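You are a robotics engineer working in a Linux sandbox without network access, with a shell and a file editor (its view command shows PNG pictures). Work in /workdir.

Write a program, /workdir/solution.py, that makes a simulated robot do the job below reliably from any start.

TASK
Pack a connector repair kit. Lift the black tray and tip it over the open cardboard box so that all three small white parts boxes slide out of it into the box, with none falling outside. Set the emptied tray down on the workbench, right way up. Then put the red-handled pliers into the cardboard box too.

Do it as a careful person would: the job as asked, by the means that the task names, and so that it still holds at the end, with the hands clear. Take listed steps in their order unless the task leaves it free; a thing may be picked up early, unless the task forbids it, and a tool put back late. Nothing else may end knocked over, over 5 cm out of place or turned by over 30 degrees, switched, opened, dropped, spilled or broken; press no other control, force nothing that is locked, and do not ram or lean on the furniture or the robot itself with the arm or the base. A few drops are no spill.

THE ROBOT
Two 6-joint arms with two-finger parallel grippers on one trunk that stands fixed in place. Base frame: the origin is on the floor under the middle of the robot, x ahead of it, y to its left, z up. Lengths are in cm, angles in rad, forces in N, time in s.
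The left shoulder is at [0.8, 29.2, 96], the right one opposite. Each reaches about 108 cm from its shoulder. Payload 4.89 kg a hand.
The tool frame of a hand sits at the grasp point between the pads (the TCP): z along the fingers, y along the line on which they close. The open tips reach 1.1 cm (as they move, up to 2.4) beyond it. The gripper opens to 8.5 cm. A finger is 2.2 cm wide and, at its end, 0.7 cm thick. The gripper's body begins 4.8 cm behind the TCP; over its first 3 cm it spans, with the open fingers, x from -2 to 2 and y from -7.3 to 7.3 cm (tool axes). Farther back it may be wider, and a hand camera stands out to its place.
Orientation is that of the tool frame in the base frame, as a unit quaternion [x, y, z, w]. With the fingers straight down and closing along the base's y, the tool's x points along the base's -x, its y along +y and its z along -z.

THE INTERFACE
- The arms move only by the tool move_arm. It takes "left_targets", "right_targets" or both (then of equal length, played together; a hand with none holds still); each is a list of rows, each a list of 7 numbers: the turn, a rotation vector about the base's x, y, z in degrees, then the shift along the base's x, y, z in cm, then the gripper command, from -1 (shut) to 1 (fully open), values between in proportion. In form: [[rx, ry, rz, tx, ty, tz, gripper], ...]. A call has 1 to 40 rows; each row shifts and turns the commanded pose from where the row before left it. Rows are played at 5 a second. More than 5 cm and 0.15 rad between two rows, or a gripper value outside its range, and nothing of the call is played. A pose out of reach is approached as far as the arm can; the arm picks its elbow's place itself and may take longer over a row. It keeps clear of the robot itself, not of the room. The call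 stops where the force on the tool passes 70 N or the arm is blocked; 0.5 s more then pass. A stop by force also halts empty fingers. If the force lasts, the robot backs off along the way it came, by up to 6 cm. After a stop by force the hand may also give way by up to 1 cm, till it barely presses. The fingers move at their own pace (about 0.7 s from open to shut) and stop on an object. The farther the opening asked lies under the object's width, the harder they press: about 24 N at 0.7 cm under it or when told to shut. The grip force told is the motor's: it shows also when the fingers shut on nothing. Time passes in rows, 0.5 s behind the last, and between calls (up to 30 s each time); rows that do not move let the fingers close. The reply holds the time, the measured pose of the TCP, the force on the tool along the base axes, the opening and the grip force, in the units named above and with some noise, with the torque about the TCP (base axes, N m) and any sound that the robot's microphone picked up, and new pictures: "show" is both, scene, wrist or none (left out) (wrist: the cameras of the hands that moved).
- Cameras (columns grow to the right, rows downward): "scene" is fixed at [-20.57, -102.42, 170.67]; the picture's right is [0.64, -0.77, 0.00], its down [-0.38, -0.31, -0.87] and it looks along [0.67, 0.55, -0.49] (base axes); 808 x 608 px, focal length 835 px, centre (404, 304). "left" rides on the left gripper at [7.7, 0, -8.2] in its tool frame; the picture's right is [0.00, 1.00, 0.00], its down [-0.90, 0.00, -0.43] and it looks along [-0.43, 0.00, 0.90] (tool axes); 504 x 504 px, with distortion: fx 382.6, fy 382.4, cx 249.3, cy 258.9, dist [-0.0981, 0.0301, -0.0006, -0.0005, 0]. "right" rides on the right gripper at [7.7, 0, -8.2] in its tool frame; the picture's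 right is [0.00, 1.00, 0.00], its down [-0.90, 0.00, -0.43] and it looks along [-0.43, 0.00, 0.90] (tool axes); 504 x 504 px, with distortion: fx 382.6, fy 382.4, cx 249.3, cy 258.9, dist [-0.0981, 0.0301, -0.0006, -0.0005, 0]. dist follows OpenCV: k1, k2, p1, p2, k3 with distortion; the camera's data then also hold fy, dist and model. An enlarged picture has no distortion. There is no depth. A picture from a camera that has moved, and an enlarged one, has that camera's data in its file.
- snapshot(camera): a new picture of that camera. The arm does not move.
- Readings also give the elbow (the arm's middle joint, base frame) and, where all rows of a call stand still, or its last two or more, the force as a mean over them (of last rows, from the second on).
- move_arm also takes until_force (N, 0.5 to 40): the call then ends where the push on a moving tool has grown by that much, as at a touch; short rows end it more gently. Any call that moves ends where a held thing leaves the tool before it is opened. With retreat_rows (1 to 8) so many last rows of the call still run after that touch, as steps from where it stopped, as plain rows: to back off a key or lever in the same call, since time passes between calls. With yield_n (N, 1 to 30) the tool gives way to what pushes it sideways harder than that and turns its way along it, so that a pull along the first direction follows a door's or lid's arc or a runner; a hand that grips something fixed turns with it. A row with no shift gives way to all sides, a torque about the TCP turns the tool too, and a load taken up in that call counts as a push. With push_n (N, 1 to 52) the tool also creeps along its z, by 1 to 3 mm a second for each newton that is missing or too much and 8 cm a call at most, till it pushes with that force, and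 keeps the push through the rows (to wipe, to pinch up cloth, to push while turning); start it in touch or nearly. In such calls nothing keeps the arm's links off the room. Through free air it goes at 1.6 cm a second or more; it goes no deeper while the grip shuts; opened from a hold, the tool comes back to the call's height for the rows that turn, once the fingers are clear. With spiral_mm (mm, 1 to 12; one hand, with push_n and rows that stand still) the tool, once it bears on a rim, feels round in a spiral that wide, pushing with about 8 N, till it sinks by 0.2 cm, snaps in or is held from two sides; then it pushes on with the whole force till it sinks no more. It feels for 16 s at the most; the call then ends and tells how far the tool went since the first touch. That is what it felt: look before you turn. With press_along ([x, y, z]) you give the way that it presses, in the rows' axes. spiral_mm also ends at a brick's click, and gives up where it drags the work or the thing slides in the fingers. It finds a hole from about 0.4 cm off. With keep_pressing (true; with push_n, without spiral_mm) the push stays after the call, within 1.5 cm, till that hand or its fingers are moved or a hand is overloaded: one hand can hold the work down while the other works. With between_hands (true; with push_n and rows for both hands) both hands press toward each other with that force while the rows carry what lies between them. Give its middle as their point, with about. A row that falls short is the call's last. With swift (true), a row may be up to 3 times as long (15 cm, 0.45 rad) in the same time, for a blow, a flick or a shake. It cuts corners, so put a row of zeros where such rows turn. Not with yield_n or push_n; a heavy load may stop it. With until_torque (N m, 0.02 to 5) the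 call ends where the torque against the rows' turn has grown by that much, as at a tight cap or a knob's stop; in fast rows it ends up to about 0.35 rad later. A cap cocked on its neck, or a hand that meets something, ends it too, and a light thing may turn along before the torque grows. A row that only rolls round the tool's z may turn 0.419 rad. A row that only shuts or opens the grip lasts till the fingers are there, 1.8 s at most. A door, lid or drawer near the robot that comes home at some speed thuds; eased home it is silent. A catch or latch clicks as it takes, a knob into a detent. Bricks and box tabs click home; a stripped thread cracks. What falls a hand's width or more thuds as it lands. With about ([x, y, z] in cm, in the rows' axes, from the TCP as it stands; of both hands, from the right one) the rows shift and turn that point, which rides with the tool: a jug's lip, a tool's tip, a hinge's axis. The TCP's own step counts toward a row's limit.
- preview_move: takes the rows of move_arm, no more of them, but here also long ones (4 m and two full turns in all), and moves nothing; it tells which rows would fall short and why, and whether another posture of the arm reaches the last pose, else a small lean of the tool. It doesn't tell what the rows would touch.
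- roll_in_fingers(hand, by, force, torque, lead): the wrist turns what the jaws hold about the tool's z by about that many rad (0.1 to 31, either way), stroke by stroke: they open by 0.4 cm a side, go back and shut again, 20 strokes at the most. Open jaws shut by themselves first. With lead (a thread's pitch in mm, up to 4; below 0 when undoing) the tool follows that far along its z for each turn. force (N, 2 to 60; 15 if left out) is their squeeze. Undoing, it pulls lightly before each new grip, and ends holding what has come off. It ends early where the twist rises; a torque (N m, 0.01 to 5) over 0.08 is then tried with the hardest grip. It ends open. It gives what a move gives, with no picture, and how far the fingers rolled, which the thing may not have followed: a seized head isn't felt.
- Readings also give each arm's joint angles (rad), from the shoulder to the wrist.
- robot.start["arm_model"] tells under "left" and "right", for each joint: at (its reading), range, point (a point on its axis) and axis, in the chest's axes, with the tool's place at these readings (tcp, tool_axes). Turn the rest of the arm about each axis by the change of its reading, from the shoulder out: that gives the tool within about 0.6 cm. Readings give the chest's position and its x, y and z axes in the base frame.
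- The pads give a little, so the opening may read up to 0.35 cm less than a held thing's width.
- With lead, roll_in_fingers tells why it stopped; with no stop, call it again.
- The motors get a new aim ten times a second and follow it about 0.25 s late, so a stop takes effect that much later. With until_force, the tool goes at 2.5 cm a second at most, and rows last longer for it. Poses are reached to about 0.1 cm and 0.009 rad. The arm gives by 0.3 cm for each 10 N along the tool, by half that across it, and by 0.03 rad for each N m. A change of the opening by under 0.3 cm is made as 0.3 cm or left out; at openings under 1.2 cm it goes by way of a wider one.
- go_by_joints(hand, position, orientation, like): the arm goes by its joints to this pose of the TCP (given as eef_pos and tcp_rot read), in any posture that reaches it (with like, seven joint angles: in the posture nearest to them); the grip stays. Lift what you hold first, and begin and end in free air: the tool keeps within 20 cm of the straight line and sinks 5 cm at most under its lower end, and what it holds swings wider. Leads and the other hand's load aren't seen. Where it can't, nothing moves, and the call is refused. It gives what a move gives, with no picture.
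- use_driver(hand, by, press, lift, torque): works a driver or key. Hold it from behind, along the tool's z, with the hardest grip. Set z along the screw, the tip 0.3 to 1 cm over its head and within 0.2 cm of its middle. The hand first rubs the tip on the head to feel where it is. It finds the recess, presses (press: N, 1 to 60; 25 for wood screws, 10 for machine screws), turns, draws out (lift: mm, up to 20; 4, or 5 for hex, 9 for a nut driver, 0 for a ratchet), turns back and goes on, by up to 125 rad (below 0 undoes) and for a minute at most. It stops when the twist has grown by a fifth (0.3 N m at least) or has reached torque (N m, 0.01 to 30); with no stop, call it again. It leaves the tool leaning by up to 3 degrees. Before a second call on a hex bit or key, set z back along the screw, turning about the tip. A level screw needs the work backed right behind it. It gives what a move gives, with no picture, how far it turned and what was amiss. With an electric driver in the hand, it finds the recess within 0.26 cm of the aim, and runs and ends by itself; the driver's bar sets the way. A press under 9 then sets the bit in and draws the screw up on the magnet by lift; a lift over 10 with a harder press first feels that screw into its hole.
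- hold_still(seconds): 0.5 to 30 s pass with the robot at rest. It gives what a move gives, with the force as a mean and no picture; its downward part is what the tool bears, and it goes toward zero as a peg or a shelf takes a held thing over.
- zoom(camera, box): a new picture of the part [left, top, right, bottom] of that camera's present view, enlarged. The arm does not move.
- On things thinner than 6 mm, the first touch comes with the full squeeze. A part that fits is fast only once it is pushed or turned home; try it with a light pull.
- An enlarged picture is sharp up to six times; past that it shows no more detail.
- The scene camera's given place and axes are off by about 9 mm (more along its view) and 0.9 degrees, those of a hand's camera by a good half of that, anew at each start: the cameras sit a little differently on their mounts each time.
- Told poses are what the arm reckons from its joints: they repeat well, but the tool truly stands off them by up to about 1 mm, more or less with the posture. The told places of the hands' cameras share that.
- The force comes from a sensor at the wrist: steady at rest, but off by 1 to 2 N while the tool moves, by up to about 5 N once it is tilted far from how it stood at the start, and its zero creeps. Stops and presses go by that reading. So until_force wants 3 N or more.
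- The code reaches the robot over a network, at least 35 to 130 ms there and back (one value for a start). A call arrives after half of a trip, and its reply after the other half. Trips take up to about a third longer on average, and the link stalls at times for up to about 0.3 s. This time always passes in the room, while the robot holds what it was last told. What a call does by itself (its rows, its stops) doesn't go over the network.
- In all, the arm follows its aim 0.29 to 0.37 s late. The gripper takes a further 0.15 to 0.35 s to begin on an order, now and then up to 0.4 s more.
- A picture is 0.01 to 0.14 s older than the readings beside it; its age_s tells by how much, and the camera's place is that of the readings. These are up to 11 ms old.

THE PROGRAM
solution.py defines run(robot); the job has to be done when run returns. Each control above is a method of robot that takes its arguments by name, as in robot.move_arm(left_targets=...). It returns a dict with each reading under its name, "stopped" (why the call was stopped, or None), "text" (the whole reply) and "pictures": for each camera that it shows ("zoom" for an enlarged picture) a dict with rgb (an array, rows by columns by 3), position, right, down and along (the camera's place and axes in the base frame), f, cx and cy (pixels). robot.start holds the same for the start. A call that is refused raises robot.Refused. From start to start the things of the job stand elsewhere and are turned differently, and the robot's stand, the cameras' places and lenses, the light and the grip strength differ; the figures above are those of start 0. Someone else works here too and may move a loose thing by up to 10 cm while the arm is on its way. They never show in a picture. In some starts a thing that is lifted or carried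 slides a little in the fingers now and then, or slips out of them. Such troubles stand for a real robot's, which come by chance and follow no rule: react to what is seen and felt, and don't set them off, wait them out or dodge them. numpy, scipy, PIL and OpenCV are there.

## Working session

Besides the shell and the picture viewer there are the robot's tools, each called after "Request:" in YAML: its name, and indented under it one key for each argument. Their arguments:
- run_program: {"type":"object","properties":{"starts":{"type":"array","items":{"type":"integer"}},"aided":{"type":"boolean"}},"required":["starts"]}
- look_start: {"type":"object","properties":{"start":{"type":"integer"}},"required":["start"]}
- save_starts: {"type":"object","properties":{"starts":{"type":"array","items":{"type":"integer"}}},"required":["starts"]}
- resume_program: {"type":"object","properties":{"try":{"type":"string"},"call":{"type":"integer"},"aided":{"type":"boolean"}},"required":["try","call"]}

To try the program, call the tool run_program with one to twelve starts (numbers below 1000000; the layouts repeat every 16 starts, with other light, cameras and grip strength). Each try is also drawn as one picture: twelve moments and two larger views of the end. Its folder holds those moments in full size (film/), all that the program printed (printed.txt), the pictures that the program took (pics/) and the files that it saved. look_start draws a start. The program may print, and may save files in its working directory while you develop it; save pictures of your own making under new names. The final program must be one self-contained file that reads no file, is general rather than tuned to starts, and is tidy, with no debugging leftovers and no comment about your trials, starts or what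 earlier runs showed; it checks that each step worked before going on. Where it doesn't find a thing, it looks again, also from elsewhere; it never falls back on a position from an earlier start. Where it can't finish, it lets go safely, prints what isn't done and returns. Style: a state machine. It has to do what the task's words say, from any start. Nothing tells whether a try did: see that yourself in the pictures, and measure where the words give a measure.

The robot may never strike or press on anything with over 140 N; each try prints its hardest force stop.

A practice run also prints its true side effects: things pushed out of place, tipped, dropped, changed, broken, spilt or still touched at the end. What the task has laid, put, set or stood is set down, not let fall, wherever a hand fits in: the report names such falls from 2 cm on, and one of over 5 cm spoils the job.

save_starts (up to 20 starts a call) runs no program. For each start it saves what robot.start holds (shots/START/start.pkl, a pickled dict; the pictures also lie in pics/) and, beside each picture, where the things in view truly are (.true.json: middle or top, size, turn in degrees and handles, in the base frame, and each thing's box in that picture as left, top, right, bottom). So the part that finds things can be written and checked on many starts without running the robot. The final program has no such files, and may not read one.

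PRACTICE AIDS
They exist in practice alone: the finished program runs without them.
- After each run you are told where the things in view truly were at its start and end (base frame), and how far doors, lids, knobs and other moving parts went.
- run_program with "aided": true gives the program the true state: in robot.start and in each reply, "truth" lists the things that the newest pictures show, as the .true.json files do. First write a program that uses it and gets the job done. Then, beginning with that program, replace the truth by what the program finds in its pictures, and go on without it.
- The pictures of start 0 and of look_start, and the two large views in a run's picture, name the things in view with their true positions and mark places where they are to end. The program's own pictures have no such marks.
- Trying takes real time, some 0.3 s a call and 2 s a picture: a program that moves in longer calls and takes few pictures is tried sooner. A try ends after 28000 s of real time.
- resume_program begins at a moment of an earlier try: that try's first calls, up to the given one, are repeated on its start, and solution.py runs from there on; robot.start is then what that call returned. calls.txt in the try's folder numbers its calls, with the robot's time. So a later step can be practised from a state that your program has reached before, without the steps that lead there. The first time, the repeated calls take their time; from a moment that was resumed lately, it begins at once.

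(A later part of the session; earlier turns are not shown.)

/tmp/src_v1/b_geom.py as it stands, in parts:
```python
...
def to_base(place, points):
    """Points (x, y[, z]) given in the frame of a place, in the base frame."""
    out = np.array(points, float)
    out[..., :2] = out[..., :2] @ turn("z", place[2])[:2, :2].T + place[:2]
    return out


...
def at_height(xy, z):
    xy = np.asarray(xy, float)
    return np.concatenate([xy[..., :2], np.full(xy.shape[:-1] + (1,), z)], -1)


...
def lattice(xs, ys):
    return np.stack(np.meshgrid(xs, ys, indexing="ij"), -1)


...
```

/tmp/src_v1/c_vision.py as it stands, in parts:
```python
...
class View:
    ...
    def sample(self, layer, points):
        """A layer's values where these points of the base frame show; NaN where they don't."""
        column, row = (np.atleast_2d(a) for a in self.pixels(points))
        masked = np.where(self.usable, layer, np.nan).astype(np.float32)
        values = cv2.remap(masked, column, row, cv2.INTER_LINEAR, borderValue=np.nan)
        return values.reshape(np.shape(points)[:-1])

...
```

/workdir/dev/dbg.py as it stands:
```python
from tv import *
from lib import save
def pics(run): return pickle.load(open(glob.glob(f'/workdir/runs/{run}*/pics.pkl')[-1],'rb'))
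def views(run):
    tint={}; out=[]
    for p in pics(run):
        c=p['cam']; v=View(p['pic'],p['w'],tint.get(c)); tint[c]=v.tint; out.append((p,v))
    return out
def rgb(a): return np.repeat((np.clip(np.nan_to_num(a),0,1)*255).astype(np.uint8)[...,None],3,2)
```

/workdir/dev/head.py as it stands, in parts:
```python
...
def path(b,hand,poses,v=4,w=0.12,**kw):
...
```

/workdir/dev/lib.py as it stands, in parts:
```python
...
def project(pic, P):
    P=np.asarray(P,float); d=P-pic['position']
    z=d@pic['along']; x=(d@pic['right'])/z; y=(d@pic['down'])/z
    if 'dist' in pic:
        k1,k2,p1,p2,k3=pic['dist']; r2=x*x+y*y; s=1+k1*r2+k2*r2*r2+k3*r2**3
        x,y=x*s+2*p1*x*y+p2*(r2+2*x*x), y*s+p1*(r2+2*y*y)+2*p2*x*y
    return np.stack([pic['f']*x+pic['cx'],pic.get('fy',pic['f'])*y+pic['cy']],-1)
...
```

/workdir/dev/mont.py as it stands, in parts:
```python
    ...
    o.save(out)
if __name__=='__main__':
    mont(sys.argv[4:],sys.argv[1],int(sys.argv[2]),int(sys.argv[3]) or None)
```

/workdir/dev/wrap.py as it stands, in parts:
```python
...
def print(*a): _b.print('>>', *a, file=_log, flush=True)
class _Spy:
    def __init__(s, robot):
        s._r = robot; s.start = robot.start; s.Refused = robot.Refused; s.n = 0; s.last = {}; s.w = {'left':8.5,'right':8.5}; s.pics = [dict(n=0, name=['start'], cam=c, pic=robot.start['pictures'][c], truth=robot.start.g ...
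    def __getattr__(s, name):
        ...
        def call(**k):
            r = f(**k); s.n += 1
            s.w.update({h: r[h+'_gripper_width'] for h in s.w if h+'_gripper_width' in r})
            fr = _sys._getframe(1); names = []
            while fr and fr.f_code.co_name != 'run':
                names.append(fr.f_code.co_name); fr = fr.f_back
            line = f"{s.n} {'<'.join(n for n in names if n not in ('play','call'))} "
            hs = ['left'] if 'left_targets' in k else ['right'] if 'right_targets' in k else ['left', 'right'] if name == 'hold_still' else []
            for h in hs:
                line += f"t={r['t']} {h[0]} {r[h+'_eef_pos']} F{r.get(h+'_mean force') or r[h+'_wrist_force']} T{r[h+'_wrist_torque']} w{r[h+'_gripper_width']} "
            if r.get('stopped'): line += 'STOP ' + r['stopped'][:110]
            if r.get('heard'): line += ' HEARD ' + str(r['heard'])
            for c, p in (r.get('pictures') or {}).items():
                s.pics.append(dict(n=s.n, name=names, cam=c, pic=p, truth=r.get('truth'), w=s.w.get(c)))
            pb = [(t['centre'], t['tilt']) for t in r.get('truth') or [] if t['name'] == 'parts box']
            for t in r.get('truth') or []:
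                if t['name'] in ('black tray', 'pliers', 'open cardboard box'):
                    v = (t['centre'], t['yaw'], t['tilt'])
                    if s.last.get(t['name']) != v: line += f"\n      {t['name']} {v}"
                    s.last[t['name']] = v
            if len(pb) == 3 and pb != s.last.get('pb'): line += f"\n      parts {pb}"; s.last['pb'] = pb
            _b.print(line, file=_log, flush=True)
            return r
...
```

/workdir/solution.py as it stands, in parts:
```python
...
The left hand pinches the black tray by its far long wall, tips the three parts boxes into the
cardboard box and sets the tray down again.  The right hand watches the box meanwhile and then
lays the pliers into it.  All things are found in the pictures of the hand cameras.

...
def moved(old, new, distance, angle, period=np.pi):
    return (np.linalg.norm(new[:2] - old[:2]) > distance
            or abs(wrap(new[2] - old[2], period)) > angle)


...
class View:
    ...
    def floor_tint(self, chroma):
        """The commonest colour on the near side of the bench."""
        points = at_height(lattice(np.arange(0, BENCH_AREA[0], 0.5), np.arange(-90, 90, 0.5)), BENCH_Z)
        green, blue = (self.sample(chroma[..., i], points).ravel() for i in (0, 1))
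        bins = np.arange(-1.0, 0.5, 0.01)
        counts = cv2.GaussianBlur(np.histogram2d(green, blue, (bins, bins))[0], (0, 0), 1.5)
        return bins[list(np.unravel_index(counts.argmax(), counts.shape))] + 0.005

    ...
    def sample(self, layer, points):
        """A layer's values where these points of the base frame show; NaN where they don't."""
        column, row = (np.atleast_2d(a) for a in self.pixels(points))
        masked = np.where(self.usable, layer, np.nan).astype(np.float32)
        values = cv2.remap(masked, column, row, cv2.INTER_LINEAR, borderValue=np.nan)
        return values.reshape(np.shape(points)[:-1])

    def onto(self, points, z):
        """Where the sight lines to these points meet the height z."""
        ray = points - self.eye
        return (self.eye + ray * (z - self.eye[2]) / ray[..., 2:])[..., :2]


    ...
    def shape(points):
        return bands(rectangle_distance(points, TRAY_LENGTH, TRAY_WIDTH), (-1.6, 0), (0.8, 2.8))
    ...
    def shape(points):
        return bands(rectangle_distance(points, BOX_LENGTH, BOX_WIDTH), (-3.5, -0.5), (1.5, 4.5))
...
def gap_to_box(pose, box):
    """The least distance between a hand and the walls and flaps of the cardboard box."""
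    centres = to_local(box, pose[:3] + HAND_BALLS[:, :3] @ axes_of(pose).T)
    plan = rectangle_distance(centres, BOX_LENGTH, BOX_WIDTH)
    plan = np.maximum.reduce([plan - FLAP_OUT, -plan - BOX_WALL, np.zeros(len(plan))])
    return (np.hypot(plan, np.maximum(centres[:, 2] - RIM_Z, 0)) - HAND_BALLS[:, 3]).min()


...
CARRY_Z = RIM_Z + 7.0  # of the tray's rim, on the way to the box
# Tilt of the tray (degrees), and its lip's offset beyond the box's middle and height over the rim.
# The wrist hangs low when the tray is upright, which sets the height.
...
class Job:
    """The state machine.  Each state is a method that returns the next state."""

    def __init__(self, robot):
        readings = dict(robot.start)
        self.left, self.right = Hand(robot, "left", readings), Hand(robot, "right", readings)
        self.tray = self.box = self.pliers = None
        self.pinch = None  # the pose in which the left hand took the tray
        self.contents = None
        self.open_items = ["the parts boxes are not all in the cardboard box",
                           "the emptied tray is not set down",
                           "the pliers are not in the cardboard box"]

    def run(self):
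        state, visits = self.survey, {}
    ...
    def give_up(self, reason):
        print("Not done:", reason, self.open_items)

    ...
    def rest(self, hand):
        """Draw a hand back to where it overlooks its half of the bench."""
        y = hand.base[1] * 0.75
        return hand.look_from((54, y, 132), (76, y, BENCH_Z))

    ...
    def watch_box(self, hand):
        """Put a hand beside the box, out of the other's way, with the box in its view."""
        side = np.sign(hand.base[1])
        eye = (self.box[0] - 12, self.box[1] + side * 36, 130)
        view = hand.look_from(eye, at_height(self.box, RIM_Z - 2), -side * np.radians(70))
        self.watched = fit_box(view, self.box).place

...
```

```bash
cd /workdir
cp -r src dev/src_v1; cd dev; cat > /tmp/d.py <<'E'
import sys; sys.path.insert(0,'/workdir/dev')
from dbg import *
out=[]
for run,n in (('012_start11',46),('012_start12',46),('012_start18',44),('012_start11',41)):
  for p,v in views(run):
    if p['n']==n:
        t=[t for t in p['truth'] if t['name']=='pliers'][0]; print(t)
        c=np.array([*t['centre'][:2],np.radians(t['yaw'])])
        G=at_height(to_base(c,lattice(np.arange(-11,11,0.05),np.arange(-11,11,0.05))),75.8)
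        im=np.stack([v.sample(p['pic']['rgb'][...,i].astype(np.float32),G) for i in range(3)],-1)
        im=np.nan_to_num(im).astype(np.uint8).transpose(1,0,2)[::-1].copy()
        for k in range(0,440,40): cv2.line(im,(k+20,0),(k+20,440),(0,255,0) if k==200 else (90,90,90),1); cv2.line(im,(0,k+20),(440,k+20),(0,255,0) if k==200 else (90,90,90),1)
        out.append(im)
cv2.imwrite('/tmp/m.png',np.hstack(out)[...,::-1])
E
python3 /tmp/d.py; sed -n 1,80p kin.py
```

```text
{'name': 'pliers', 'centre': [78.8, -36.9, 75.8], 'size': [17.3, 4.0, 1.6], 'yaw': 19.0, 'tilt': 1, 'foot_top_z': [74.8, 76.7], 'handles': [[74.8, -37.5, 75.7]]}
{'name': 'pliers', 'centre': [82.3, -54.7, 75.8], 'size': [17.3, 4.0, 1.6], 'yaw': -158.0, 'tilt': 1, 'foot_top_z': [74.8, 76.7], 'handles': [[86.3, -53.9, 75.7]]}
{'name': 'pliers', 'centre': [75.6, -59.0, 75.8], 'size': [17.3, 4.0, 1.6], 'yaw': 1.0, 'tilt': 1, 'foot_top_z': [74.8, 76.7], 'handles': [[71.5, -58.3, 75.7]]}
{'name': 'pliers', 'centre': [75.5, -33.4, 75.8], 'size': [17.3, 4.0, 1.6], 'yaw': -28.0, 'tilt': 1, 'foot_top_z': [74.8, 76.7], 'handles': [[72.3, -30.8, 75.7]]}
import numpy as np, pickle
from scipy.spatial.transform import Rotation as Rot
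from scipy.optimize import least_squares
DOWN = np.array([[-1,0,0],[0,1,0],[0,0,-1.]])
rx = lambda a: Rot.from_euler('x', a, degrees=True).as_matrix()
ry = lambda a: Rot.from_euler('y', a, degrees=True).as_matrix()
rz = lambda a: Rot.from_euler('z', a, degrees=True).as_matrix()
AM=pickle.load(open('/workdir/shots/0/start.pkl','rb'))['arm_model']
IDX=[0,1,3,4,5,6]
class Arm:
    def __init__(s,h):
        m=AM[h]; s.at=np.array(m['at'])[IDX]; s.pt=np.array(m['point'])[IDX]+[0,0,96]; s.ax=np.array(m['axis'])[IDX]
        s.ax/=np.linalg.norm(s.ax,axis=1)[:,None]
        s.tcp=np.array(m['tcp'])+[0,0,96]; s.R=Rot.from_matrix(np.array(m['tool_axes']).T).as_matrix(); s.rng=np.array(m['range'])[IDX]
    def fk(s,q):
        R=np.eye(3); t=np.zeros(3); P=[];A=[]
        for i in range(6):
            P.append(R@s.pt[i]+t); A.append(R@s.ax[i])
            Q=Rot.from_rotvec(s.ax[i]*(q[i]-s.at[i])).as_matrix()
            t=R@(s.pt[i]-Q@s.pt[i])+t; R=R@Q
        return R@s.tcp+t,R@s.R,np.array(P),np.array(A)
    def ik(s,p,R,q):
        q=np.array(q,float)
        for it in range(100):
            p0,R0,P,A=s.fk(q)
            e=np.r_[p-p0,20*Rot.from_matrix(R@R0.T).as_rotvec()]
            if np.linalg.norm(e)<1e-2: break
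            J=np.vstack([np.cross(A,p0-P).T,20*A.T])
            dq=J.T@np.linalg.solve(J@J.T+1.0*np.eye(6),e)
            q=np.clip(q+dq*min(1,0.3/np.abs(dq).max()),s.rng[:,0],s.rng[:,1])
        return q,np.linalg.norm(e)
    def spheres(s,q):
        p,R,P,A=s.fk(q); out=[]
        def cap(n,a,b,r):
            for t in np.linspace(0,1,max(2,int(np.linalg.norm(b-a)/1.5))): out.append((n,a+t*(b-a),r))
        cap('fore',P[2],P[3],4.2)
        d=(P[4]-P[3]); d/=np.linalg.norm(d); cap('w1',P[3]-2.5*d,P[4],4.2)
        d=(P[5]-P[4]); d/=np.linalg.norm(d); cap('w2',P[4]-2.5*d,P[5],4.2)
        z=R[:,2]; cap('w3',P[5]-2.5*z,p-11*z,4.5)
        cap('grip',p-8*z-1.5*R[:,1],p-8*z+1.5*R[:,1],3.2)
        cap('fing',p-5*z-2.5*R[:,1],p-5*z+2.5*R[:,1],2)
        cap('cam',p-9*z,p-9*z+7.7*R[:,0],3)
        return out
def boxdist(c,lo,hi): return np.linalg.norm(np.maximum(0,np.maximum(lo-c,c-hi)))
def clearance(sp,bc):
    best=(99,'')
    x,y=bc
    obs=[('table',[x-13.4,-200,70],[200,200,75]),('near',[x-13.6,y-14,75],[x-11.6,y+14,91]),('far',[x+11.6,y-14,75],[x+13.4,y+14,91]),('l',[x-12,y+13.6,75],[x+12,y+15.5,91]),('r',[x-12,y-15.5,75],[x+12,y-13.6,91])]
    for n,c,r in sp:
        for m,lo,hi in obs:
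            d=boxdist(c,np.array(lo),np.array(hi))-r
            if d<best[0]: best=(d,n+'/'+m)
    return best
```

View /tmp/m.png

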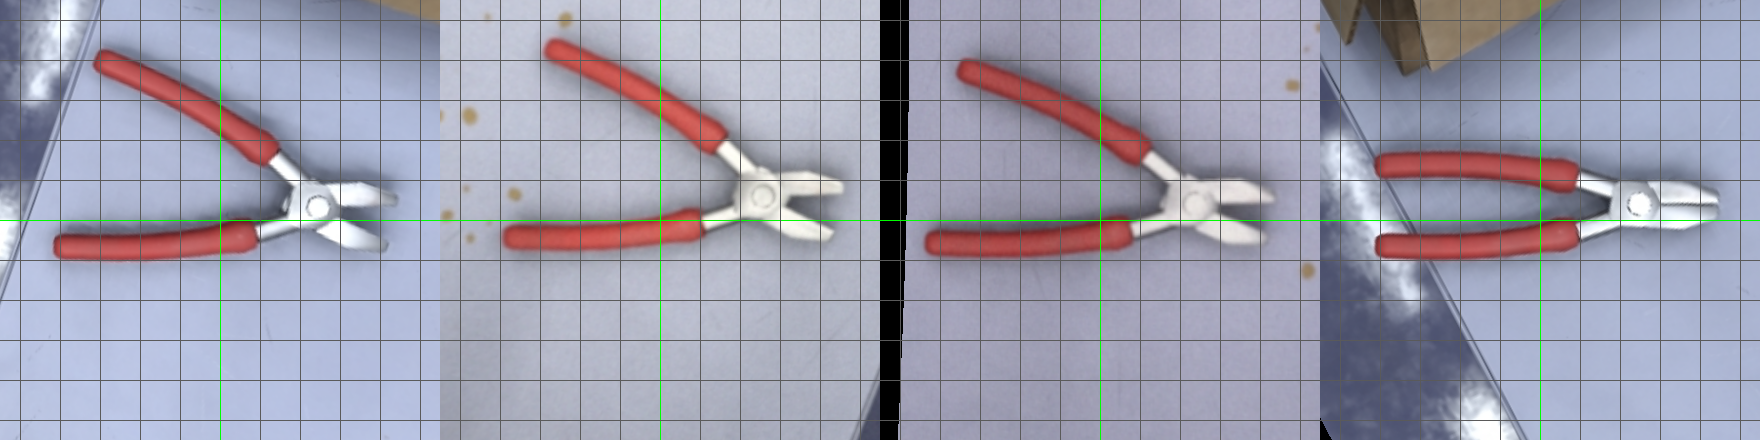

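```bash
cd /workdir; cat > src/a_head.py <<'E'
"""Pack a connector repair kit.

The left hand pinches the black tray by a long wall, tips the three parts boxes into the cardboard
box and sets the tray down again.  The right hand then lays the pliers into the box.  Whichever
hand is free watches the box.  All things are found in the pictures of the hand cameras.

Lengths are in cm, angles in rad, forces in N.  A pose is (x, y, z, lean_x, lean_y, yaw): a turn by
yaw about the vertical, then a lean given as a level rotation vector.  A thing's own frame has its
origin in the middle of its underside and x along its length.  A hand's own frame has its origin at
the TCP, y along the line on which the fingers close and z from the fingers to the wrist.
"""
from collections import Counter, namedtuple
from itertools import product

import cv2
import numpy as np
from scipy.spatial.transform import Rotation

BENCH_Z = 75.0
BENCH_AREA = (52.0, 108.0, -100.0, 75.0)  # the x and y range that is searched
FLOOR_TINT = np.array([-0.01, -0.16])  # log of red over green and over blue, less the bench top's

TRAY_SIZE, TRAY_HEIGHT, TRAY_WALL = np.array([22.5, 15.0]), 3.0, 0.35
BOX_SIZE, BOX_HEIGHT, BOX_WALL = np.array([27.8, 23.6]), 16.0, 0.7
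FLAP_OUT, FLAP_DROP = 1.5, 8.0  # the flaps hang down outside the walls
RIM_Z = BENCH_Z + BOX_HEIGHT
PART_AREA, PART_HEIGHT = 7.5 * 5.5, 3.5
# The middle line of one handle of the shut pliers; their jaws point along x.
HANDLE_LINE = np.array([[-7.65, 2.03], [-5.0, 2.03], [-2.0, 1.87], [0.0, 1.63], [1.2, 1.45]])
HANDLE_RADIUS, HANDLE_Z = 0.65, 0.8
PLIERS_HINGE, PLIERS_TIP, MOST_SPREAD = 4.9, 8.8, 0.3


class Setback(Exception):
    """A step did not work out; the state machine looks again and goes on from what it sees."""
E
cat > src/b_geom.py <<'E'


# ------------------------------------------------------------------------------------ geometry

def rotation(vector):
    return cv2.Rodrigues(np.array(vector, float))[0]


def wrap(angle, period=2 * np.pi):
    return (angle + period / 2) % period - period / 2


def heading(yaw):
    return np.array([np.cos(yaw), np.sin(yaw)])


def unit(vectors):
    return vectors / np.linalg.norm(vectors, axis=-1, keepdims=True)


def pose_at(position, yaw=0.0, lean=(0.0, 0.0)):
    return np.array([*position, *lean, yaw], float)


def lean_toward(yaw, angle):
    """The lean that swings what points down toward this heading."""
    return angle * heading(yaw - np.pi / 2)


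def tilt_of(pose):
    return np.hypot(pose[3], pose[4])


def axes_of(pose):
    return rotation([pose[3], pose[4], 0]) @ rotation([0, 0, pose[5]])


def pose_from(position, axes):
    up = axes[:, 2]
    lean = np.arccos(np.clip(up[2], -1, 1)) * heading(np.arctan2(up[0], -up[1]))
    level = rotation([*-lean, 0]) @ axes
    return pose_at(position, np.arctan2(level[1, 0], level[0, 0]), lean)


def to_base(pose, points):
    return np.asarray(points, float) @ axes_of(pose).T + pose[:3]


def to_local(pose, points):
    return (np.asarray(points, float) - pose[:3]) @ axes_of(pose)


def compose(pose, local):
    """A pose given in the frame of another one, in the base frame."""
    return pose_from(to_base(pose, local[:3]), axes_of(pose) @ axes_of(local))


def relative(pose, other):
    """The other pose in the frame of the first."""
    return pose_from(to_local(pose, other[:3]), axes_of(pose).T @ axes_of(other))


def shifted(pose, offset):
    return np.concatenate([pose[:3] + offset, pose[3:]])


def raised(pose, height):
    return shifted(pose, [0, 0, height])


def drawn_back(pose, distance):
    return shifted(pose, distance * axes_of(pose)[:, 2])


def differ(pose, other, distance, angle):
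    return np.linalg.norm(pose[:2] - other[:2]) > distance or abs(wrap(pose[5] - other[5])) > angle


def at_height(xy, z):
    xy = np.asarray(xy, float)
    return np.concatenate([xy[..., :2], np.full(xy.shape[:-1] + (1,), z)], -1)


def lattice(xs, ys, z):
    return at_height(np.stack(np.meshgrid(xs, ys, indexing="ij"), -1), z)


def corners(size, z):
    return at_height(np.array([[1, 1], [-1, 1], [-1, -1], [1, -1]]) * size / 2, z)


def rectangle_distance(points, size):
    """Signed distance to a rectangle about the origin, below zero inside."""
    over = np.abs(points[..., :2]) - size / 2
    return np.linalg.norm(np.maximum(over, 0), axis=-1) + np.minimum(over.max(-1), 0)
E
cat > src/c_vision.py <<'E'


# -------------------------------------------------------------------------------------- seeing

def soft_step(value, edge, width):
    return 0.5 + 0.5 * np.tanh((value - edge) / width)


class View:
    """One picture of a hand camera, with its colours taken relative to the bench top's.

    Without a tint, the camera's colour cast is measured on the floor before the bench.
    """

    def __init__(self, picture, opening, tint=None):
        self.picture = picture
        self.eye = np.asarray(picture["position"], float)
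        rgb = cv2.GaussianBlur(picture["rgb"].astype(np.float32), (0, 0), 0.7)
        log = np.log(rgb + 6)
        self.usable = self.beside_fingers(opening)
        chroma = log[..., :1] - log[..., 1:]
        self.tint = self.floor_tint(chroma) - FLOOR_TINT if tint is None else tint
        chroma[rgb[..., 2] > 248] = self.tint  # overexposed pixels tell nothing of the colour
        over_green, self.warm = np.moveaxis(chroma - self.tint, -1, 0)
        self.red = soft_step(over_green, 0.55, 0.15) * soft_step(self.warm - over_green, 0.5, -0.15)
        self.brown = (soft_step(self.warm, 0.36, 0.1) * soft_step(over_green, 0.5, -0.1)
                      * soft_step(over_green, -0.05, 0.05))
        self.dim = -(log + [0, *self.tint]).max(2)
        bench = (np.hypot(over_green, self.warm) < 0.1) & self.usable
        level = np.percentile(self.dim[bench if bench.mean() > 0.02 else self.usable], 30)
        self.black = soft_step(self.dim, level + 0.6, 0.2) * (1 - self.brown)
        self.white = 1 - soft_step(self.dim, level + 0.4, 0.1)

    def beside_fingers(self, opening):
        """The pixels that the fingers cannot cover."""
        rows, columns = np.indices(self.picture["rgb"].shape[:2])
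        below = (rows - self.picture["cy"]) / self.picture["f"]
        aside = np.abs(columns - self.picture["cx"]) / self.picture["f"]
        return (below < 0.05 + 0.007 * opening) | (aside < (opening / 2 - 0.6) / 10.5)

    def floor_tint(self, chroma):
        """The commonest colour on the near side of the bench."""
        points = lattice(np.arange(0, BENCH_AREA[0], 0.5), np.arange(-90, 90, 0.5), BENCH_Z)
        green, blue = (self.sample(chroma[..., i], points).ravel() for i in (0, 1))
        bins = np.arange(-1.0, 0.5, 0.01)
        counts = cv2.GaussianBlur(np.histogram2d(green, blue, (bins, bins))[0], (0, 0), 1.5)
        return bins[list(np.unravel_index(counts.argmax(), counts.shape))] + 0.005

    def pixels(self, points):
        p = self.picture
        ray = np.asarray(points, float) - self.eye
        depth = np.maximum(ray @ p["along"], 1e-3)
        x, y = np.clip(ray @ p["right"] / depth, -2, 2), np.clip(ray @ p["down"] / depth, -2, 2)
        k1, k2, p1, p2, k3 = p.get("dist", np.zeros(5))
        r2 = x * x + y * y
        radial = 1 + r2 * (k1 + r2 * (k2 + r2 * k3))
        column = p["f"] * (x * radial + 2 * p1 * x * y + p2 * (r2 + 2 * x * x)) + p["cx"]
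        row = p.get("fy", p["f"]) * (y * radial + p1 * (r2 + 2 * y * y) + 2 * p2 * x * y) + p["cy"]
        return column.astype(np.float32), row.astype(np.float32)

    def sample(self, layer, points):
        """A layer's values where these points of the base frame show; NaN where they don't."""
        column, row = (np.atleast_2d(a) for a in self.pixels(points))
        masked = np.where(self.usable, layer, np.nan).astype(np.float32)
        values = cv2.remap(masked, column, row, cv2.INTER_LINEAR, borderValue=np.nan)
        return values.reshape(np.shape(points)[:-1])

    def onto(self, points, z):
        """Where the sight lines to these points meet the height z."""
        ray = points - self.eye
        return self.eye + ray * (z - self.eye[2]) / np.minimum(ray[..., 2:], -1e-3)

    def matches(self, layer, heights, distance, inner, outer, yaws, count=3):
        """Likely (x, y, yaw) of a flat shape, given by the signed distance to its edge.

        The layer has to be high in the inner range of that distance and low in the outer one.
        """
        cell = 0.45
        xs, ys = np.arange(*BENCH_AREA[:2], cell), np.arange(*BENCH_AREA[2:], cell)
        layers = [self.sample(layer, lattice(xs, ys, z)) for z in heights]
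        plan = np.nan_to_num(2 * np.fmin.reduce(layers) - 1)
        span = np.arange(-48, 49) * cell
        scores = []
        for yaw in yaws:
            away = distance(lattice(span, span, 0) @ rotation([0, 0, yaw]))
            on, off = ((low < away) & (away < high) for low, high in (inner, outer))
            kernel = (on / on.sum() - off / off.sum()) / 2
            scores.append(cv2.filter2D(plan, -1, kernel, borderType=cv2.BORDER_CONSTANT))
        score, best_yaw = np.max(scores, 0), yaws[np.argmax(scores, 0)]
        places = []
        while len(places) < count and score.max() > 0.25:
            i, j = np.unravel_index(score.argmax(), score.shape)
            places.append((xs[i], ys[j], best_yaw[i, j]))
            score[np.hypot(xs[:, None] - xs[i], ys - ys[j]) < 5] = 0
        return places


# support: the share of the visible outline that lies on an edge; weakest: the same for the worst
# of its four sides; seen: the share of the outline that is visible.
Fit = namedtuple("Fit", "state support weakest seen")
# A way to take a thing, in its frame.  The hand's z axis passes through the origin of `line`, the
# fingertips feel their way down to the height `floor` at each of the openings in turn, and the
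# shut fingers should read `width`.
Grasp = namedtuple("Grasp", "line floor openings width cost")


class Thing:
    """A model whose outline is fitted to pictures.  Its state is a pose and a hinge's spread."""

    spacing, padding, contrast, tolerance = 0.5, 0.0, 0.3, 0.45
    reaches = (2.5, 1.5, 1.0, 0.6, 0.6)  # how far edges are sought, round by round
    least = Fit(None, support=0.72, weakest=0.3, seen=0.5)
    may_tilt, hinged = True, False
    eye_back, eye_z = 5.0, 116.0  # from where it is seen best

    def __init__(self, box=None):
        self.box = box
        self.state = None
        self.is_set_down = False
        self.misses = []  # poses of the hand in which a grasp or a set-down has failed

    def lies_on_bench(self):
        return self.state[2] == BENCH_Z and tilt_of(self.state) == 0

    def loops(self, view, vertices):
        """The outline as anticlockwise loops of vertex numbers."""
        flat = view.onto(vertices, BENCH_Z)[:, :2].astype(np.float32)
        return [cv2.convexHull(flat, returnPoints=False)[:, 0]]

    def edges(self, view, vertices, reach):
        """Points of the outline as mixes of vertices, their normals, and how far off an edge is."""
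        mixes, directions, one = [], [], np.eye(len(vertices))
        for loop in self.loops(view, vertices):
            for a, b in zip(loop, np.roll(loop, -1)):
                count = round(np.linalg.norm(vertices[b] - vertices[a]) / self.spacing)
                shares = (np.arange(count) + 0.5) / max(count, 1)
                mixes.append(np.outer(1 - shares, one[a]) + np.outer(shares, one[b]))
                directions.append(np.tile(vertices[b] - vertices[a], (count, 1)))
        mixes = np.vstack(mixes)
        points = mixes @ vertices
        normals = unit(np.cross(np.vstack(directions), view.eye - points))
        steps = np.arange(-reach - 0.3, reach + 0.35, 0.1)
        lines = points[:, None] + (steps[:, None] + self.padding) * normals[:, None]
        profiles = view.sample(self.layer(view), lines)
        seen = ~np.isnan(profiles[:, len(steps) // 2])
        if self.box is not None and self.box.state is not None:
            seen &= ~self.box.hides(view, points)
        drops = np.nan_to_num(sum(profiles[:, i:i - 6] - profiles[:, 6 - i:len(steps) - i]
                                  for i in range(3)) / 3)
        best = (drops * (1 - 0.3 * np.abs(steps[3:-3]) / reach)).argmax(1)
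        found = seen & (drops[np.arange(len(best)), best] > self.contrast)
        return mixes, normals, steps[3:-3][best], seen, found

    def fit(self, views, start, reaches=None, free=False):
        """Move the model until its outline lies on edges.  Unless free, it keeps height and lean."""
        state = np.array(start, float)
        holds = np.array([0, 0, *((0.05, 2, 2) if free else (2, 1e7, 1e7)), 0, 0 if self.hinged else 1])
        damping = np.diag(holds + [0.2, 0.2, 0.2, 5, 5, 5, 5])
        for reach in reaches or self.reaches:
            vertices = self.vertices(state)
            mixes, normals, offsets, seen, found = map(
                np.concatenate, zip(*(self.edges(view, vertices, reach) for view in views)))
            if found.sum() < 10:
                return Fit(np.array(start, float), 0.0, 0.0, seen.mean())
            motions = [(self.vertices(state + 1e-3 * step) - vertices) / 1e-3 for step in np.eye(7)]
            slopes = np.column_stack([((mixes @ motion) * normals).sum(1) for motion in motions])
            misses = offsets
            for width in (reach, reach / 2, reach / 4):
                weighted = slopes.T * found / (1 + (misses / width) ** 2) ** 2
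                change = np.linalg.solve(weighted @ slopes + damping,
                                         weighted @ offsets - holds * (state - start))
                misses = offsets - slopes @ change
            state += change
            state[6] = np.clip(state[6], 0, MOST_SPREAD)
        if not free:
            state[2:5] = start[2:5]
        agrees = (found & (np.abs(misses) < self.tolerance))[seen]
        sides = np.round((np.arctan2(normals[:, 1], normals[:, 0]) - state[5]) / (np.pi / 2))[seen] % 4
        shares = [agrees[sides == side].mean() for side in range(4) if (sides == side).sum() >= 10]
        return Fit(state, agrees.mean(), min(shares, default=0.0), seen.mean())

    def convinces(self, fit):
        return all(value >= least for value, least in zip(fit[1:], self.least[1:]))

    def find(self, views):
        """The best fit in these views, or None.  Two views also give the height and the lean."""
        free = self.may_tilt and len(views) > 1
        fits = []
        for guess in self.guesses(views[0], free):
            fit = self.fit(views, guess, free=free)
            if self.vertices(fit.state)[:, 2].min() > BENCH_Z - 2.5:
                fits.append(fit)
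                if min(fit.support, fit.seen) > 0.92 and fit.weakest > 0.8:
                    break
        best = max(fits, default=None, key=lambda fit: (
            self.convinces(fit), (fit.support + 0.2 * fit.weakest) * min(fit.seen + 0.3, 1)))
        if best and free and tilt_of(best.state) < 0.09 and best.state[2] < BENCH_Z + 1.8:
            best.state[2:5] = BENCH_Z, 0, 0
        return best


def state_at(x, y, z, yaw, lean=(0.0, 0.0), spread=0.0):
    return np.append(pose_at((x, y, z), yaw, lean), spread)


class Box(Thing):
    name = "the cardboard box"
    sweep = (-8, -32, 16)  # the y of the wide looks for it
    reaches = (4.0, 2.5, 1.5, 0.8, 0.8)
    least = Fit(None, support=0.65, weakest=0.3, seen=0.7)
    may_tilt = False
    eye_back, eye_z = 9.0, 132.0
    solid = np.vstack([corners(BOX_SIZE, BOX_HEIGHT), corners(BOX_SIZE - 0.8, 0),
                       corners(BOX_SIZE + [2 * FLAP_OUT, -1], BOX_HEIGHT - FLAP_DROP),
                       corners(BOX_SIZE + [-1, 2 * FLAP_OUT], BOX_HEIGHT - FLAP_DROP)])
    cell = 0.25
    inside = lattice(np.arange(-13, 13.1, cell), np.arange(-11, 11.1, cell), PART_HEIGHT + 0.5)

    def layer(self, view):
        return view.brown

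    def vertices(self, state):
        return to_base(state, self.solid)

    def guesses(self, view, free):
        places = view.matches(view.brown, (BENCH_Z, RIM_Z), lambda p: rectangle_distance(p, BOX_SIZE),
                              (-3.5, -0.5), (1.5, 4.5), np.radians(np.arange(0, 180, 10)))
        for (x, y, yaw), quarter in product(places, (0, np.pi / 2)):
            yield state_at(x, y, BENCH_Z, yaw + quarter)

    def distance(self, points):
        """Signed level distance to the outside of the walls."""
        return rectangle_distance(to_local(self.state, points), BOX_SIZE)

    def hides(self, view, points):
        below, at_rim = self.distance(points), self.distance(view.onto(points, RIM_Z))
        crosses = np.where(below < 0, at_rim > -BOX_WALL, at_rim < FLAP_OUT / 2)
        return crosses & (points[..., 2] < RIM_Z)

    def gap(self, balls):
        """The least distance between balls (x, y, z, radius) and the walls and flaps."""
        plan = self.distance(balls[:, :3])
        plan = np.maximum(np.maximum(plan - FLAP_OUT, -plan - BOX_WALL), 0)
        return (np.hypot(plan, np.maximum(balls[:, 2] - RIM_Z, 0)) - balls[:, 3]).min()

    def contents(self, views):
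        """Which cells of `inside` hold something paler than cardboard."""
        points = to_base(self.state, self.inside)
        warm = np.fmax.reduce([np.where(self.hides(view, points), np.nan,
                                        view.sample(view.warm, points)) for view in views])
        if np.isnan(warm).all():
            return np.zeros(warm.shape, bool)
        pale = (warm < np.nanpercentile(warm, 65) - 0.2).astype(np.uint8)
        return cv2.morphologyEx(pale, cv2.MORPH_OPEN, np.ones((3, 3), np.uint8)) > 0


class Tray(Thing):
    name = "the tray"
    sweep = (30, 6, 54)
    contrast = 0.33
    weights = (0.4, 6.0)
    headroom = 4.0  # over the box's rim, on the way
    solid = np.vstack([corners(TRAY_SIZE, TRAY_HEIGHT), corners(TRAY_SIZE - 0.4, 0.3)])

    def layer(self, view):
        return view.dim

    def vertices(self, state):
        return to_base(state, self.solid)

    def guesses(self, view, free):
        def places(z):
            return view.matches(view.black, (z + 1, z + 3), lambda p: rectangle_distance(p, TRAY_SIZE),
                                (-1.6, 0), (0.8, 2.8), np.radians(np.arange(0, 180, 10)))
        for x, y, yaw in places(BENCH_Z):
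            yield state_at(x, y, BENCH_Z, yaw)
        for z in BENCH_Z + np.array([3, 9, 16] if free else []):
            for (x, y, yaw), tilt, quarter in product(places(z), (0.4, 0.9), range(4)):
                yield state_at(x, y, z, yaw, tilt * heading(yaw + quarter * np.pi / 2))

    def whiteness(self, views, local):
        """How surely a parts box fills these places of the tray, from 0 to 1."""
        points = to_base(self.state, at_height(local, TRAY_HEIGHT))
        return np.nan_to_num(np.fmin.reduce([view.sample(view.white, points) for view in views]))

    def parts(self, views):
        """How many parts boxes the white area inside the tray amounts to."""
        inside = lattice(np.arange(-10, 10.1, 0.25), np.arange(-6.25, 6.3, 0.25), 0)
        return self.whiteness(views, inside).sum() * 0.25 ** 2 / PART_AREA

    def grasps(self, views):
        """Pinches of the walls; the best is the middle of a long wall that faces away."""
        for quarter, offset in product(range(4), (0, -2, 2, -4, 4)):
            outward, is_short = quarter * np.pi / 2, quarter % 2 == 0
            wall = (TRAY_SIZE[quarter % 2] - TRAY_WALL) / 2 * heading(outward)
            frame = pose_at(at_height(wall + offset * heading(outward + np.pi / 2), 1.5), outward)
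            room = to_base(frame, lattice(np.arange(-2.3, -0.9, 0.2), np.arange(-1.4, 1.5, 0.2), 0))
            cost = (15 * self.whiteness(views, room).mean() + 0.15 * abs(offset) + 2 * is_short
                    + 0.6 * (1 - np.cos(self.state[5] + outward)))
            for side, lean in product((1, -1), (0, 0.3, -0.3, 0.55, -0.55)):
                line = compose(frame, pose_at((0, 0, 0), side * np.pi / 2, (lean, 0)))
                yield Grasp(line, TRAY_WALL, (2.5,), (0.12, 0.8),
                            cost + 2 * (side < 0 or lean != 0) + 2 * abs(lean))


class Pliers(Thing):
    name = "the pliers"
    sweep = (-40, -16, -64)
    spacing, padding, tolerance = 0.25, HANDLE_RADIUS - 0.25, 0.22
    reaches = (1.5, 1.0, 0.7, 0.5, 0.5)
    hinged = True
    weights = (0.8, 5.0)
    headroom = 9.0

    def layer(self, view):
        return view.red

    def swung(self, points, spread):
        """Points of the left handle when the pliers are open by this spread on each side."""
        hinge = pose_at((PLIERS_HINGE, 0, 0), -spread)
        return to_base(hinge, at_height(points, HANDLE_Z) - hinge[:3])

    def vertices(self, state):
        spine = HANDLE_LINE + np.outer([-0.2, 0, 0, 0, 0.2], [1, 0])
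        left = self.swung(np.vstack([spine - [0, 0.25], spine[::-1] + [0, 0.25]]), state[6])
        return to_base(state, np.vstack([left, left[::-1] * [1, -1, 1]]))

    def loops(self, view, vertices):
        return np.arange(len(vertices)).reshape(2, -1)

    def guesses(self, view, free):
        for z, spread in product(BENCH_Z + np.array([0, 4.5] if free else [0]), (0, 0.26, 0.13)):
            line = self.swung(HANDLE_LINE, spread)

            def distance(points):
                along = np.clip(points[..., 0], line[0, 0], line[-1, 0])
                across = np.abs(points[..., 1]) - np.interp(along, line[:, 0], line[:, 1])
                return np.hypot(points[..., 0] - along, across) - HANDLE_RADIUS
            for x, y, yaw in view.matches(view.red, (z + HANDLE_Z,), distance, (-1, 0), (0.4, 1.4),
                                          np.radians(np.arange(0, 360, 8)), count=2):
                yield state_at(x, y, z, yaw, spread=spread)
                reverse = [x, y] + line[[0, -1], 0].sum() * heading(yaw)
                yield state_at(*reverse, z, yaw + np.pi)

    def grasps(self, views):
        """Across the front of both handles, near the balance; in a tight spot, across one."""
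        spread = self.state[6]
        openings = (6.6,) if spread < 0.05 else (min(6.8 + 10 * spread, 8.5), 5.6)
        for yaw, pitch in product((0, np.pi), (0, 0.3, -0.3, 0.55, -0.55)):
            line = pose_at((0.4 + 4 * spread, 0, HANDLE_Z), yaw, (0, pitch))
            yield Grasp(line, 0.0, openings, (3.6, 5.4), 2 * abs(pitch))
            for side, roll in product((1, -1), (0, 0.22, 0.44)):
                handle = self.swung(HANDLE_LINE[2], spread) * [1, side, 1]
                line = compose(pose_at(handle, -side * (spread + 0.08)),
                               pose_at((0, 0, 0), yaw, (-side * roll, pitch)))
                yield Grasp(line, 0.0, (2.8, 1.9), (0.7, 1.6), 2 + 2 * abs(pitch) + 4 * roll)
E
cat > src/d_hand.py <<'E'


# -------------------------------------------------------------------------------------- moving

TOOL_AXES = np.diag([-1.0, 1.0, -1.0])  # of the robot's tool frame, in a hand's own frame
FULL_OPENING = 8.5
CAMERA_MOUNT = np.array([-7.7, 0.0, 8.2])
CLEAR_SIGHT = 0.22  # from the fingers' direction to the middle of what they leave of the picture
ARM_LENGTH, WRIST_ASIDE, WRIST_LINK, TOOL_LENGTH = 81.7, 13.3, 10.0, 24.2
MOST_YAW = 2.5
TRAVEL_Z = 104.0  # an empty hand crosses the bench no lower than this


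def tip_reach(opening):
    """How far the fingertips stand beyond the TCP."""
    return np.sqrt(5.7 ** 2 - (opening / 2 - 0.55) ** 2) - 3.27


def tip_drop(pose, opening):
    """How far the lowest corner of the fingertips hangs below the TCP."""
    return np.abs(axes_of(pose)[2]) @ [1.1, opening / 2 + 0.5, tip_reach(opening)]


def grasp_pose(thing, grasp, opening):
    """The pose of the hand in which its fingertips just touch what the thing lies on."""
    sunk = grasp.floor + tip_drop(grasp.line, opening) - grasp.line[2]
    return compose(thing.state, drawn_back(grasp.line, sunk / axes_of(grasp.line)[2, 2]))


def camera_pose(eye, target, yaw):
    """The pose from which the hand camera, at `eye`, has `target` in the clear part of its view."""
    sight = unit(target - eye)
    ahead = np.arctan2(sight[:2] @ heading(yaw), -sight[2]) - CLEAR_SIGHT
    aside = np.arcsin(sight[:2] @ heading(yaw + np.pi / 2))
    pose = pose_at(eye, yaw, lean_toward(yaw, ahead) + lean_toward(yaw + np.pi / 2, aside))
    return shifted(pose, -axes_of(pose) @ CAMERA_MOUNT)


class Hand:
    """One arm with its gripper and camera.  `readings` is shared and kept up to date."""

    def __init__(self, robot, side, readings):
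        self.robot, self.side, self.readings = robot, side, readings
        self.base = np.add(readings["chest position"], readings["arm_model"][side]["point"][0])
        self.outward = np.sign(self.base[1])
        self.tint = View(robot.start["pictures"][side], self.opening).tint
        self.asked_opening = FULL_OPENING
        self.held = None  # the thing in the fingers
        self.held_width = None
        self.hold = None  # the hand's pose in that thing's frame

    @property
    def pose(self):
        tool = Rotation.from_quat(self.readings[self.side + "_tcp_rot"]).as_matrix()
        return pose_from(self.readings[self.side + "_eef_pos"], tool @ TOOL_AXES)

    @property
    def opening(self):
        return self.readings[self.side + "_gripper_width"]

    @property
    def held_pose(self):
        return compose(self.pose, relative(self.hold, np.zeros(6)))

    # ---- reach and room

    def wrist_joints(self, pose):
        """The middles of the wrist's three joints, from the hand inward."""
        up = axes_of(pose)[:, 2]
        last = pose[:3] + TOOL_LENGTH * up
        plan = (last - self.base)[:2]
        bearing = np.arctan2(plan[1], plan[0]) + self.outward * np.arcsin(
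            min(1.0, WRIST_ASIDE / np.linalg.norm(plan)))
        aside = at_height(heading(bearing + np.pi / 2), 0)
        middle = last + WRIST_LINK * unit(np.cross(up, aside))
        return np.array([last, middle, middle + self.outward * WRIST_ASIDE * aside])

    def spare_reach(self, pose):
        """How much farther the arm could stretch at this pose."""
        return ARM_LENGTH - np.linalg.norm(self.wrist_joints(pose)[2] - self.base)

    def within_reach(self, pose, spare=1.0):
        """The pose, drawn toward the robot as far as the arm needs."""
        inward = at_height(unit((self.base - pose[:3])[:2]), 0)
        for _ in range(80):
            if self.spare_reach(pose) >= spare:
                break
            pose = shifted(pose, 0.5 * inward)
        return pose

    def balls(self, pose, opening):
        """Balls (x, y, z, radius) that enclose the hand and the wrist."""
        finger = np.array([[0, opening / 2 + 0.4, 0.8 - tip_reach(opening), 1.2],
                           [0, opening / 2 + 1.3, 2.5, 1.5], [0, 4.4 + 0.11 * opening, 6.5, 2.0]])
        body = [[0, 0, 10, 4.3], [0, 0, 15, 4.5], [0, 0, 20, 4.5], [*CAMERA_MOUNT, 3.2]]
        balls = np.vstack([finger, finger * [1, -1, 1, 1], body])
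        balls[:, :3] = to_base(pose, balls[:, :3])
        return np.vstack([balls, np.column_stack([self.wrist_joints(pose), np.full(3, 5.5)])])

    def room(self, pose, opening, box):
        """The hand's least margin at a pose, to the box, the bench and the end of its reach."""
        if abs(pose[5]) > MOST_YAW or self.spare_reach(pose) < 0.5:
            return -1.0
        balls = self.balls(pose, opening)
        bulky = balls[balls[:, 3] >= 2]
        return min(box.gap(balls), (bulky[:, 2] - bulky[:, 3]).min() - BENCH_Z)

    # ---- motion

    def play(self, rows, **options):
        """Send rows of turns and shifts; returns why the arm stopped early, or None."""
        grip = 2 * self.asked_opening / FULL_OPENING - 1
        rows = [[*map(float, row), grip] for row in rows]
        for first in range(0, len(rows), 40):
            targets = {self.side + "_targets": rows[first:first + 40]}
            self.readings.update(self.robot.move_arm(**targets, **options))
            stopped = self.readings["stopped"]
            self.check_hold()
            if stopped:
                return stopped
        return None

    def between(self, start, end, count):
        """Poses from one to the other; the middle of a held thing goes straight."""
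        middle = np.zeros(3) if self.held is None else to_local(self.hold, np.zeros(3))
        ends = [shifted(pose, axes_of(pose) @ middle) for pose in (start, end)]
        return [shifted(pose, -axes_of(pose) @ middle) for pose in np.linspace(*ends, count + 1)]

    def rows_through(self, poses, step, swing):
        rows = []
        for start, end in zip([self.pose, *poses], poses):
            change = end - start
            count = max(np.linalg.norm(change[:3]) / step, np.linalg.norm(change[3:]) / swing, 1)
            stops = self.between(start, end, int(np.ceil(count)))
            for a, b in zip(stops, stops[1:]):
                turn = Rotation.from_matrix(axes_of(b) @ axes_of(a).T).as_rotvec(degrees=True)
                rows.append([*turn, *(b - a)[:3]])
        return rows

    def move(self, *poses, step=4.0, swing=0.12):
        """Go through these poses in free air, and check that the hand arrived."""
        stopped = self.play(self.rows_through(poses, step, swing) + [np.zeros(6)])
        miss = relative(poses[-1], self.pose)
        if np.linalg.norm(miss[:3]) > 1.5 or np.linalg.norm(miss[3:]) > 0.08:
            raise Setback(f"the {self.side} hand did not arrive ({stopped})")

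    def feel(self, pose, force):
        """Go slowly toward a pose; True if the hand met something on the way."""
        return self.play(self.rows_through([pose], 0.5, 0.03), until_force=force) is not None

    def overhead(self, pose, height=TRAVEL_Z):
        return self.within_reach(raised(pose, max(height - pose[2], 0)))

    def travel(self, pose):
        """Take the empty hand to a pose by way of a safe height, opening it up there."""
        if self.pose[2] < TRAVEL_Z - 2:
            self.move(self.overhead(self.pose))
        self.asked_opening = FULL_OPENING
        self.move(*([self.overhead(pose)] if pose[2] < TRAVEL_Z else []), pose)

    # ---- holding

    def open_to(self, opening):
        self.asked_opening, self.held = opening, None
        self.play([np.zeros(6)] * 2)

    def check_hold(self):
        if self.held is None or self.opening > 0.6 * self.held_width:
            return
        self.readings.update(self.robot.hold_still(seconds=0.5))  # the fingers are still closing
        self.held_width = self.opening
        if self.opening < 0.1:
            thing, self.held = self.held, None
            thing.state = state_at(*self.held_pose[:2], BENCH_Z, 0.0)
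            raise Setback(f"{thing.name} slipped out of the fingers")

    def load(self):
        """The downward force on the hand at rest."""
        self.readings.update(self.robot.hold_still(seconds=0.5))
        load = -self.readings[self.side + "_mean force"][2]
        self.check_hold()
        return load

    def take(self, thing, grasp):
        """From just above, feel down round a thing, grip it and lift it clear."""
        first = grasp.openings[0]
        self.asked_opening = first
        self.move(drawn_back(grasp_pose(thing, grasp, first), 4.0), step=0.5)
        for opening, then in zip(grasp.openings, [*grasp.openings[1:], np.mean(grasp.width)]):
            if opening != first:
                self.open_to(opening)
            touch = grasp_pose(thing, grasp, opening)
            if not self.feel(drawn_back(touch, -1.2), force=4.0):
                self.move(touch)
            if relative(touch, self.pose)[2] > (0.9 if thing.lies_on_bench() else 1.4):
                self.let_go(first)
                raise Setback(f"a finger landed on something at {thing.name}")
            growth = tip_drop(grasp.line, then) - tip_drop(grasp.line, opening)
            self.move(drawn_back(self.pose, max(growth, 0.1) + 0.15))
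        empty = self.load()
        self.open_to(0.0)
        if not grasp.width[0] < self.opening < grasp.width[1]:
            self.let_go(first)
            raise Setback(f"the fingers missed {thing.name}")
        self.held, self.held_width, thing.is_set_down = thing, self.opening, False
        self.hold = relative(thing.state, self.pose)
        self.move(self.within_reach(raised(self.pose, 3.0), 0.3), step=1.0)
        if not thing.weights[0] < self.load() - empty < thing.weights[1]:
            self.lower(compose(thing.state, self.hold))
            self.let_go(first)
            raise Setback(f"the load did not feel like {thing.name}")

    def lower(self, pose):
        """Feel the held thing down until it rests; returns how high above the pose that is.

        A thing that has turned in the fingers touches with one end first; pressing levels it.
        """
        height = np.inf
        for force in (4.0, 9.0, 9.0, 9.0):
            self.feel(raised(pose, -1.5), force)
            before, height = height, self.pose[2] - pose[2]
            if height < 0.4 or before - height < 0.15:
                break
        return height

    def let_go(self, opening=None):
        """Open the fingers a little and draw them clear."""
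        self.open_to(opening or min(self.opening + 2.0, FULL_OPENING))
        self.move(self.within_reach(drawn_back(self.pose, 5.0), 0.3), step=1.5)

    # ---- looking

    def look(self):
        picture = self.robot.snapshot(camera=self.side)["pictures"][self.side]
        return View(picture, self.opening, self.tint)

    def aim(self, eye, target, yaw=0.0):
        """Point the camera at a target, from `eye` or from as near to it as the arm gets."""
        eye, target = np.array(eye, float), np.array(target, float)
        for _ in range(3):
            pose = camera_pose(eye, target, yaw)
            reachable = self.within_reach(pose, 2.0)
            eye += (reachable - pose)[:3]
        self.travel(reachable)

    def look_from(self, eye, target, yaw=0.0):
        self.aim(eye, target, yaw)
        return self.look()
E
cat > src/e_job.py <<'E'


# ------------------------------------------------------------------------------------- the job

# Tilt of the tray (degrees), and its lip's offset beyond the box's middle and height over the rim.
# The wrist hangs low when the tray is upright, which sets the height.
POUR_PATH = np.array([[40, -6, 8], [65, -1.5, 9.5], [90, 3, 11], [108, 3, 11], [120, 3, 15]], float)
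BRIM_TILT = 88  # the parts boxes still lie safely on the tray's wall
MOST_VISITS = 10  # of any one state


class Job:
    """The state machine.  Each state is a method that returns the next state.

    survey -> inspect_tray -> grip_tray -> carry_tray -> aim_tray -> tip_tray -> set_tray_down
           -> inspect_tray -> inspect_box -> inspect_pliers -> grip_pliers -> lay_pliers
           -> inspect_pliers
    """

    def __init__(self, robot):
        readings = dict(robot.start)
        self.troubles = (Setback, robot.Refused)
        self.left, self.right = Hand(robot, "left", readings), Hand(robot, "right", readings)
        self.box = Box()
        self.tray, self.pliers = Tray(self.box), Pliers(self.box)
        self.views = None  # the latest pair of pictures
        self.watcher = self.watched = None  # the hand that watches the box, and what it sees
        self.home = None  # the tray's place on the bench
        self.tray_is_full = True
        self.contents = None
        self.open_items = {"parts": "tipping all three parts boxes into the cardboard box",
                           "tray": "setting the emptied tray down",
                           "pliers": "laying the pliers into the cardboard box"}

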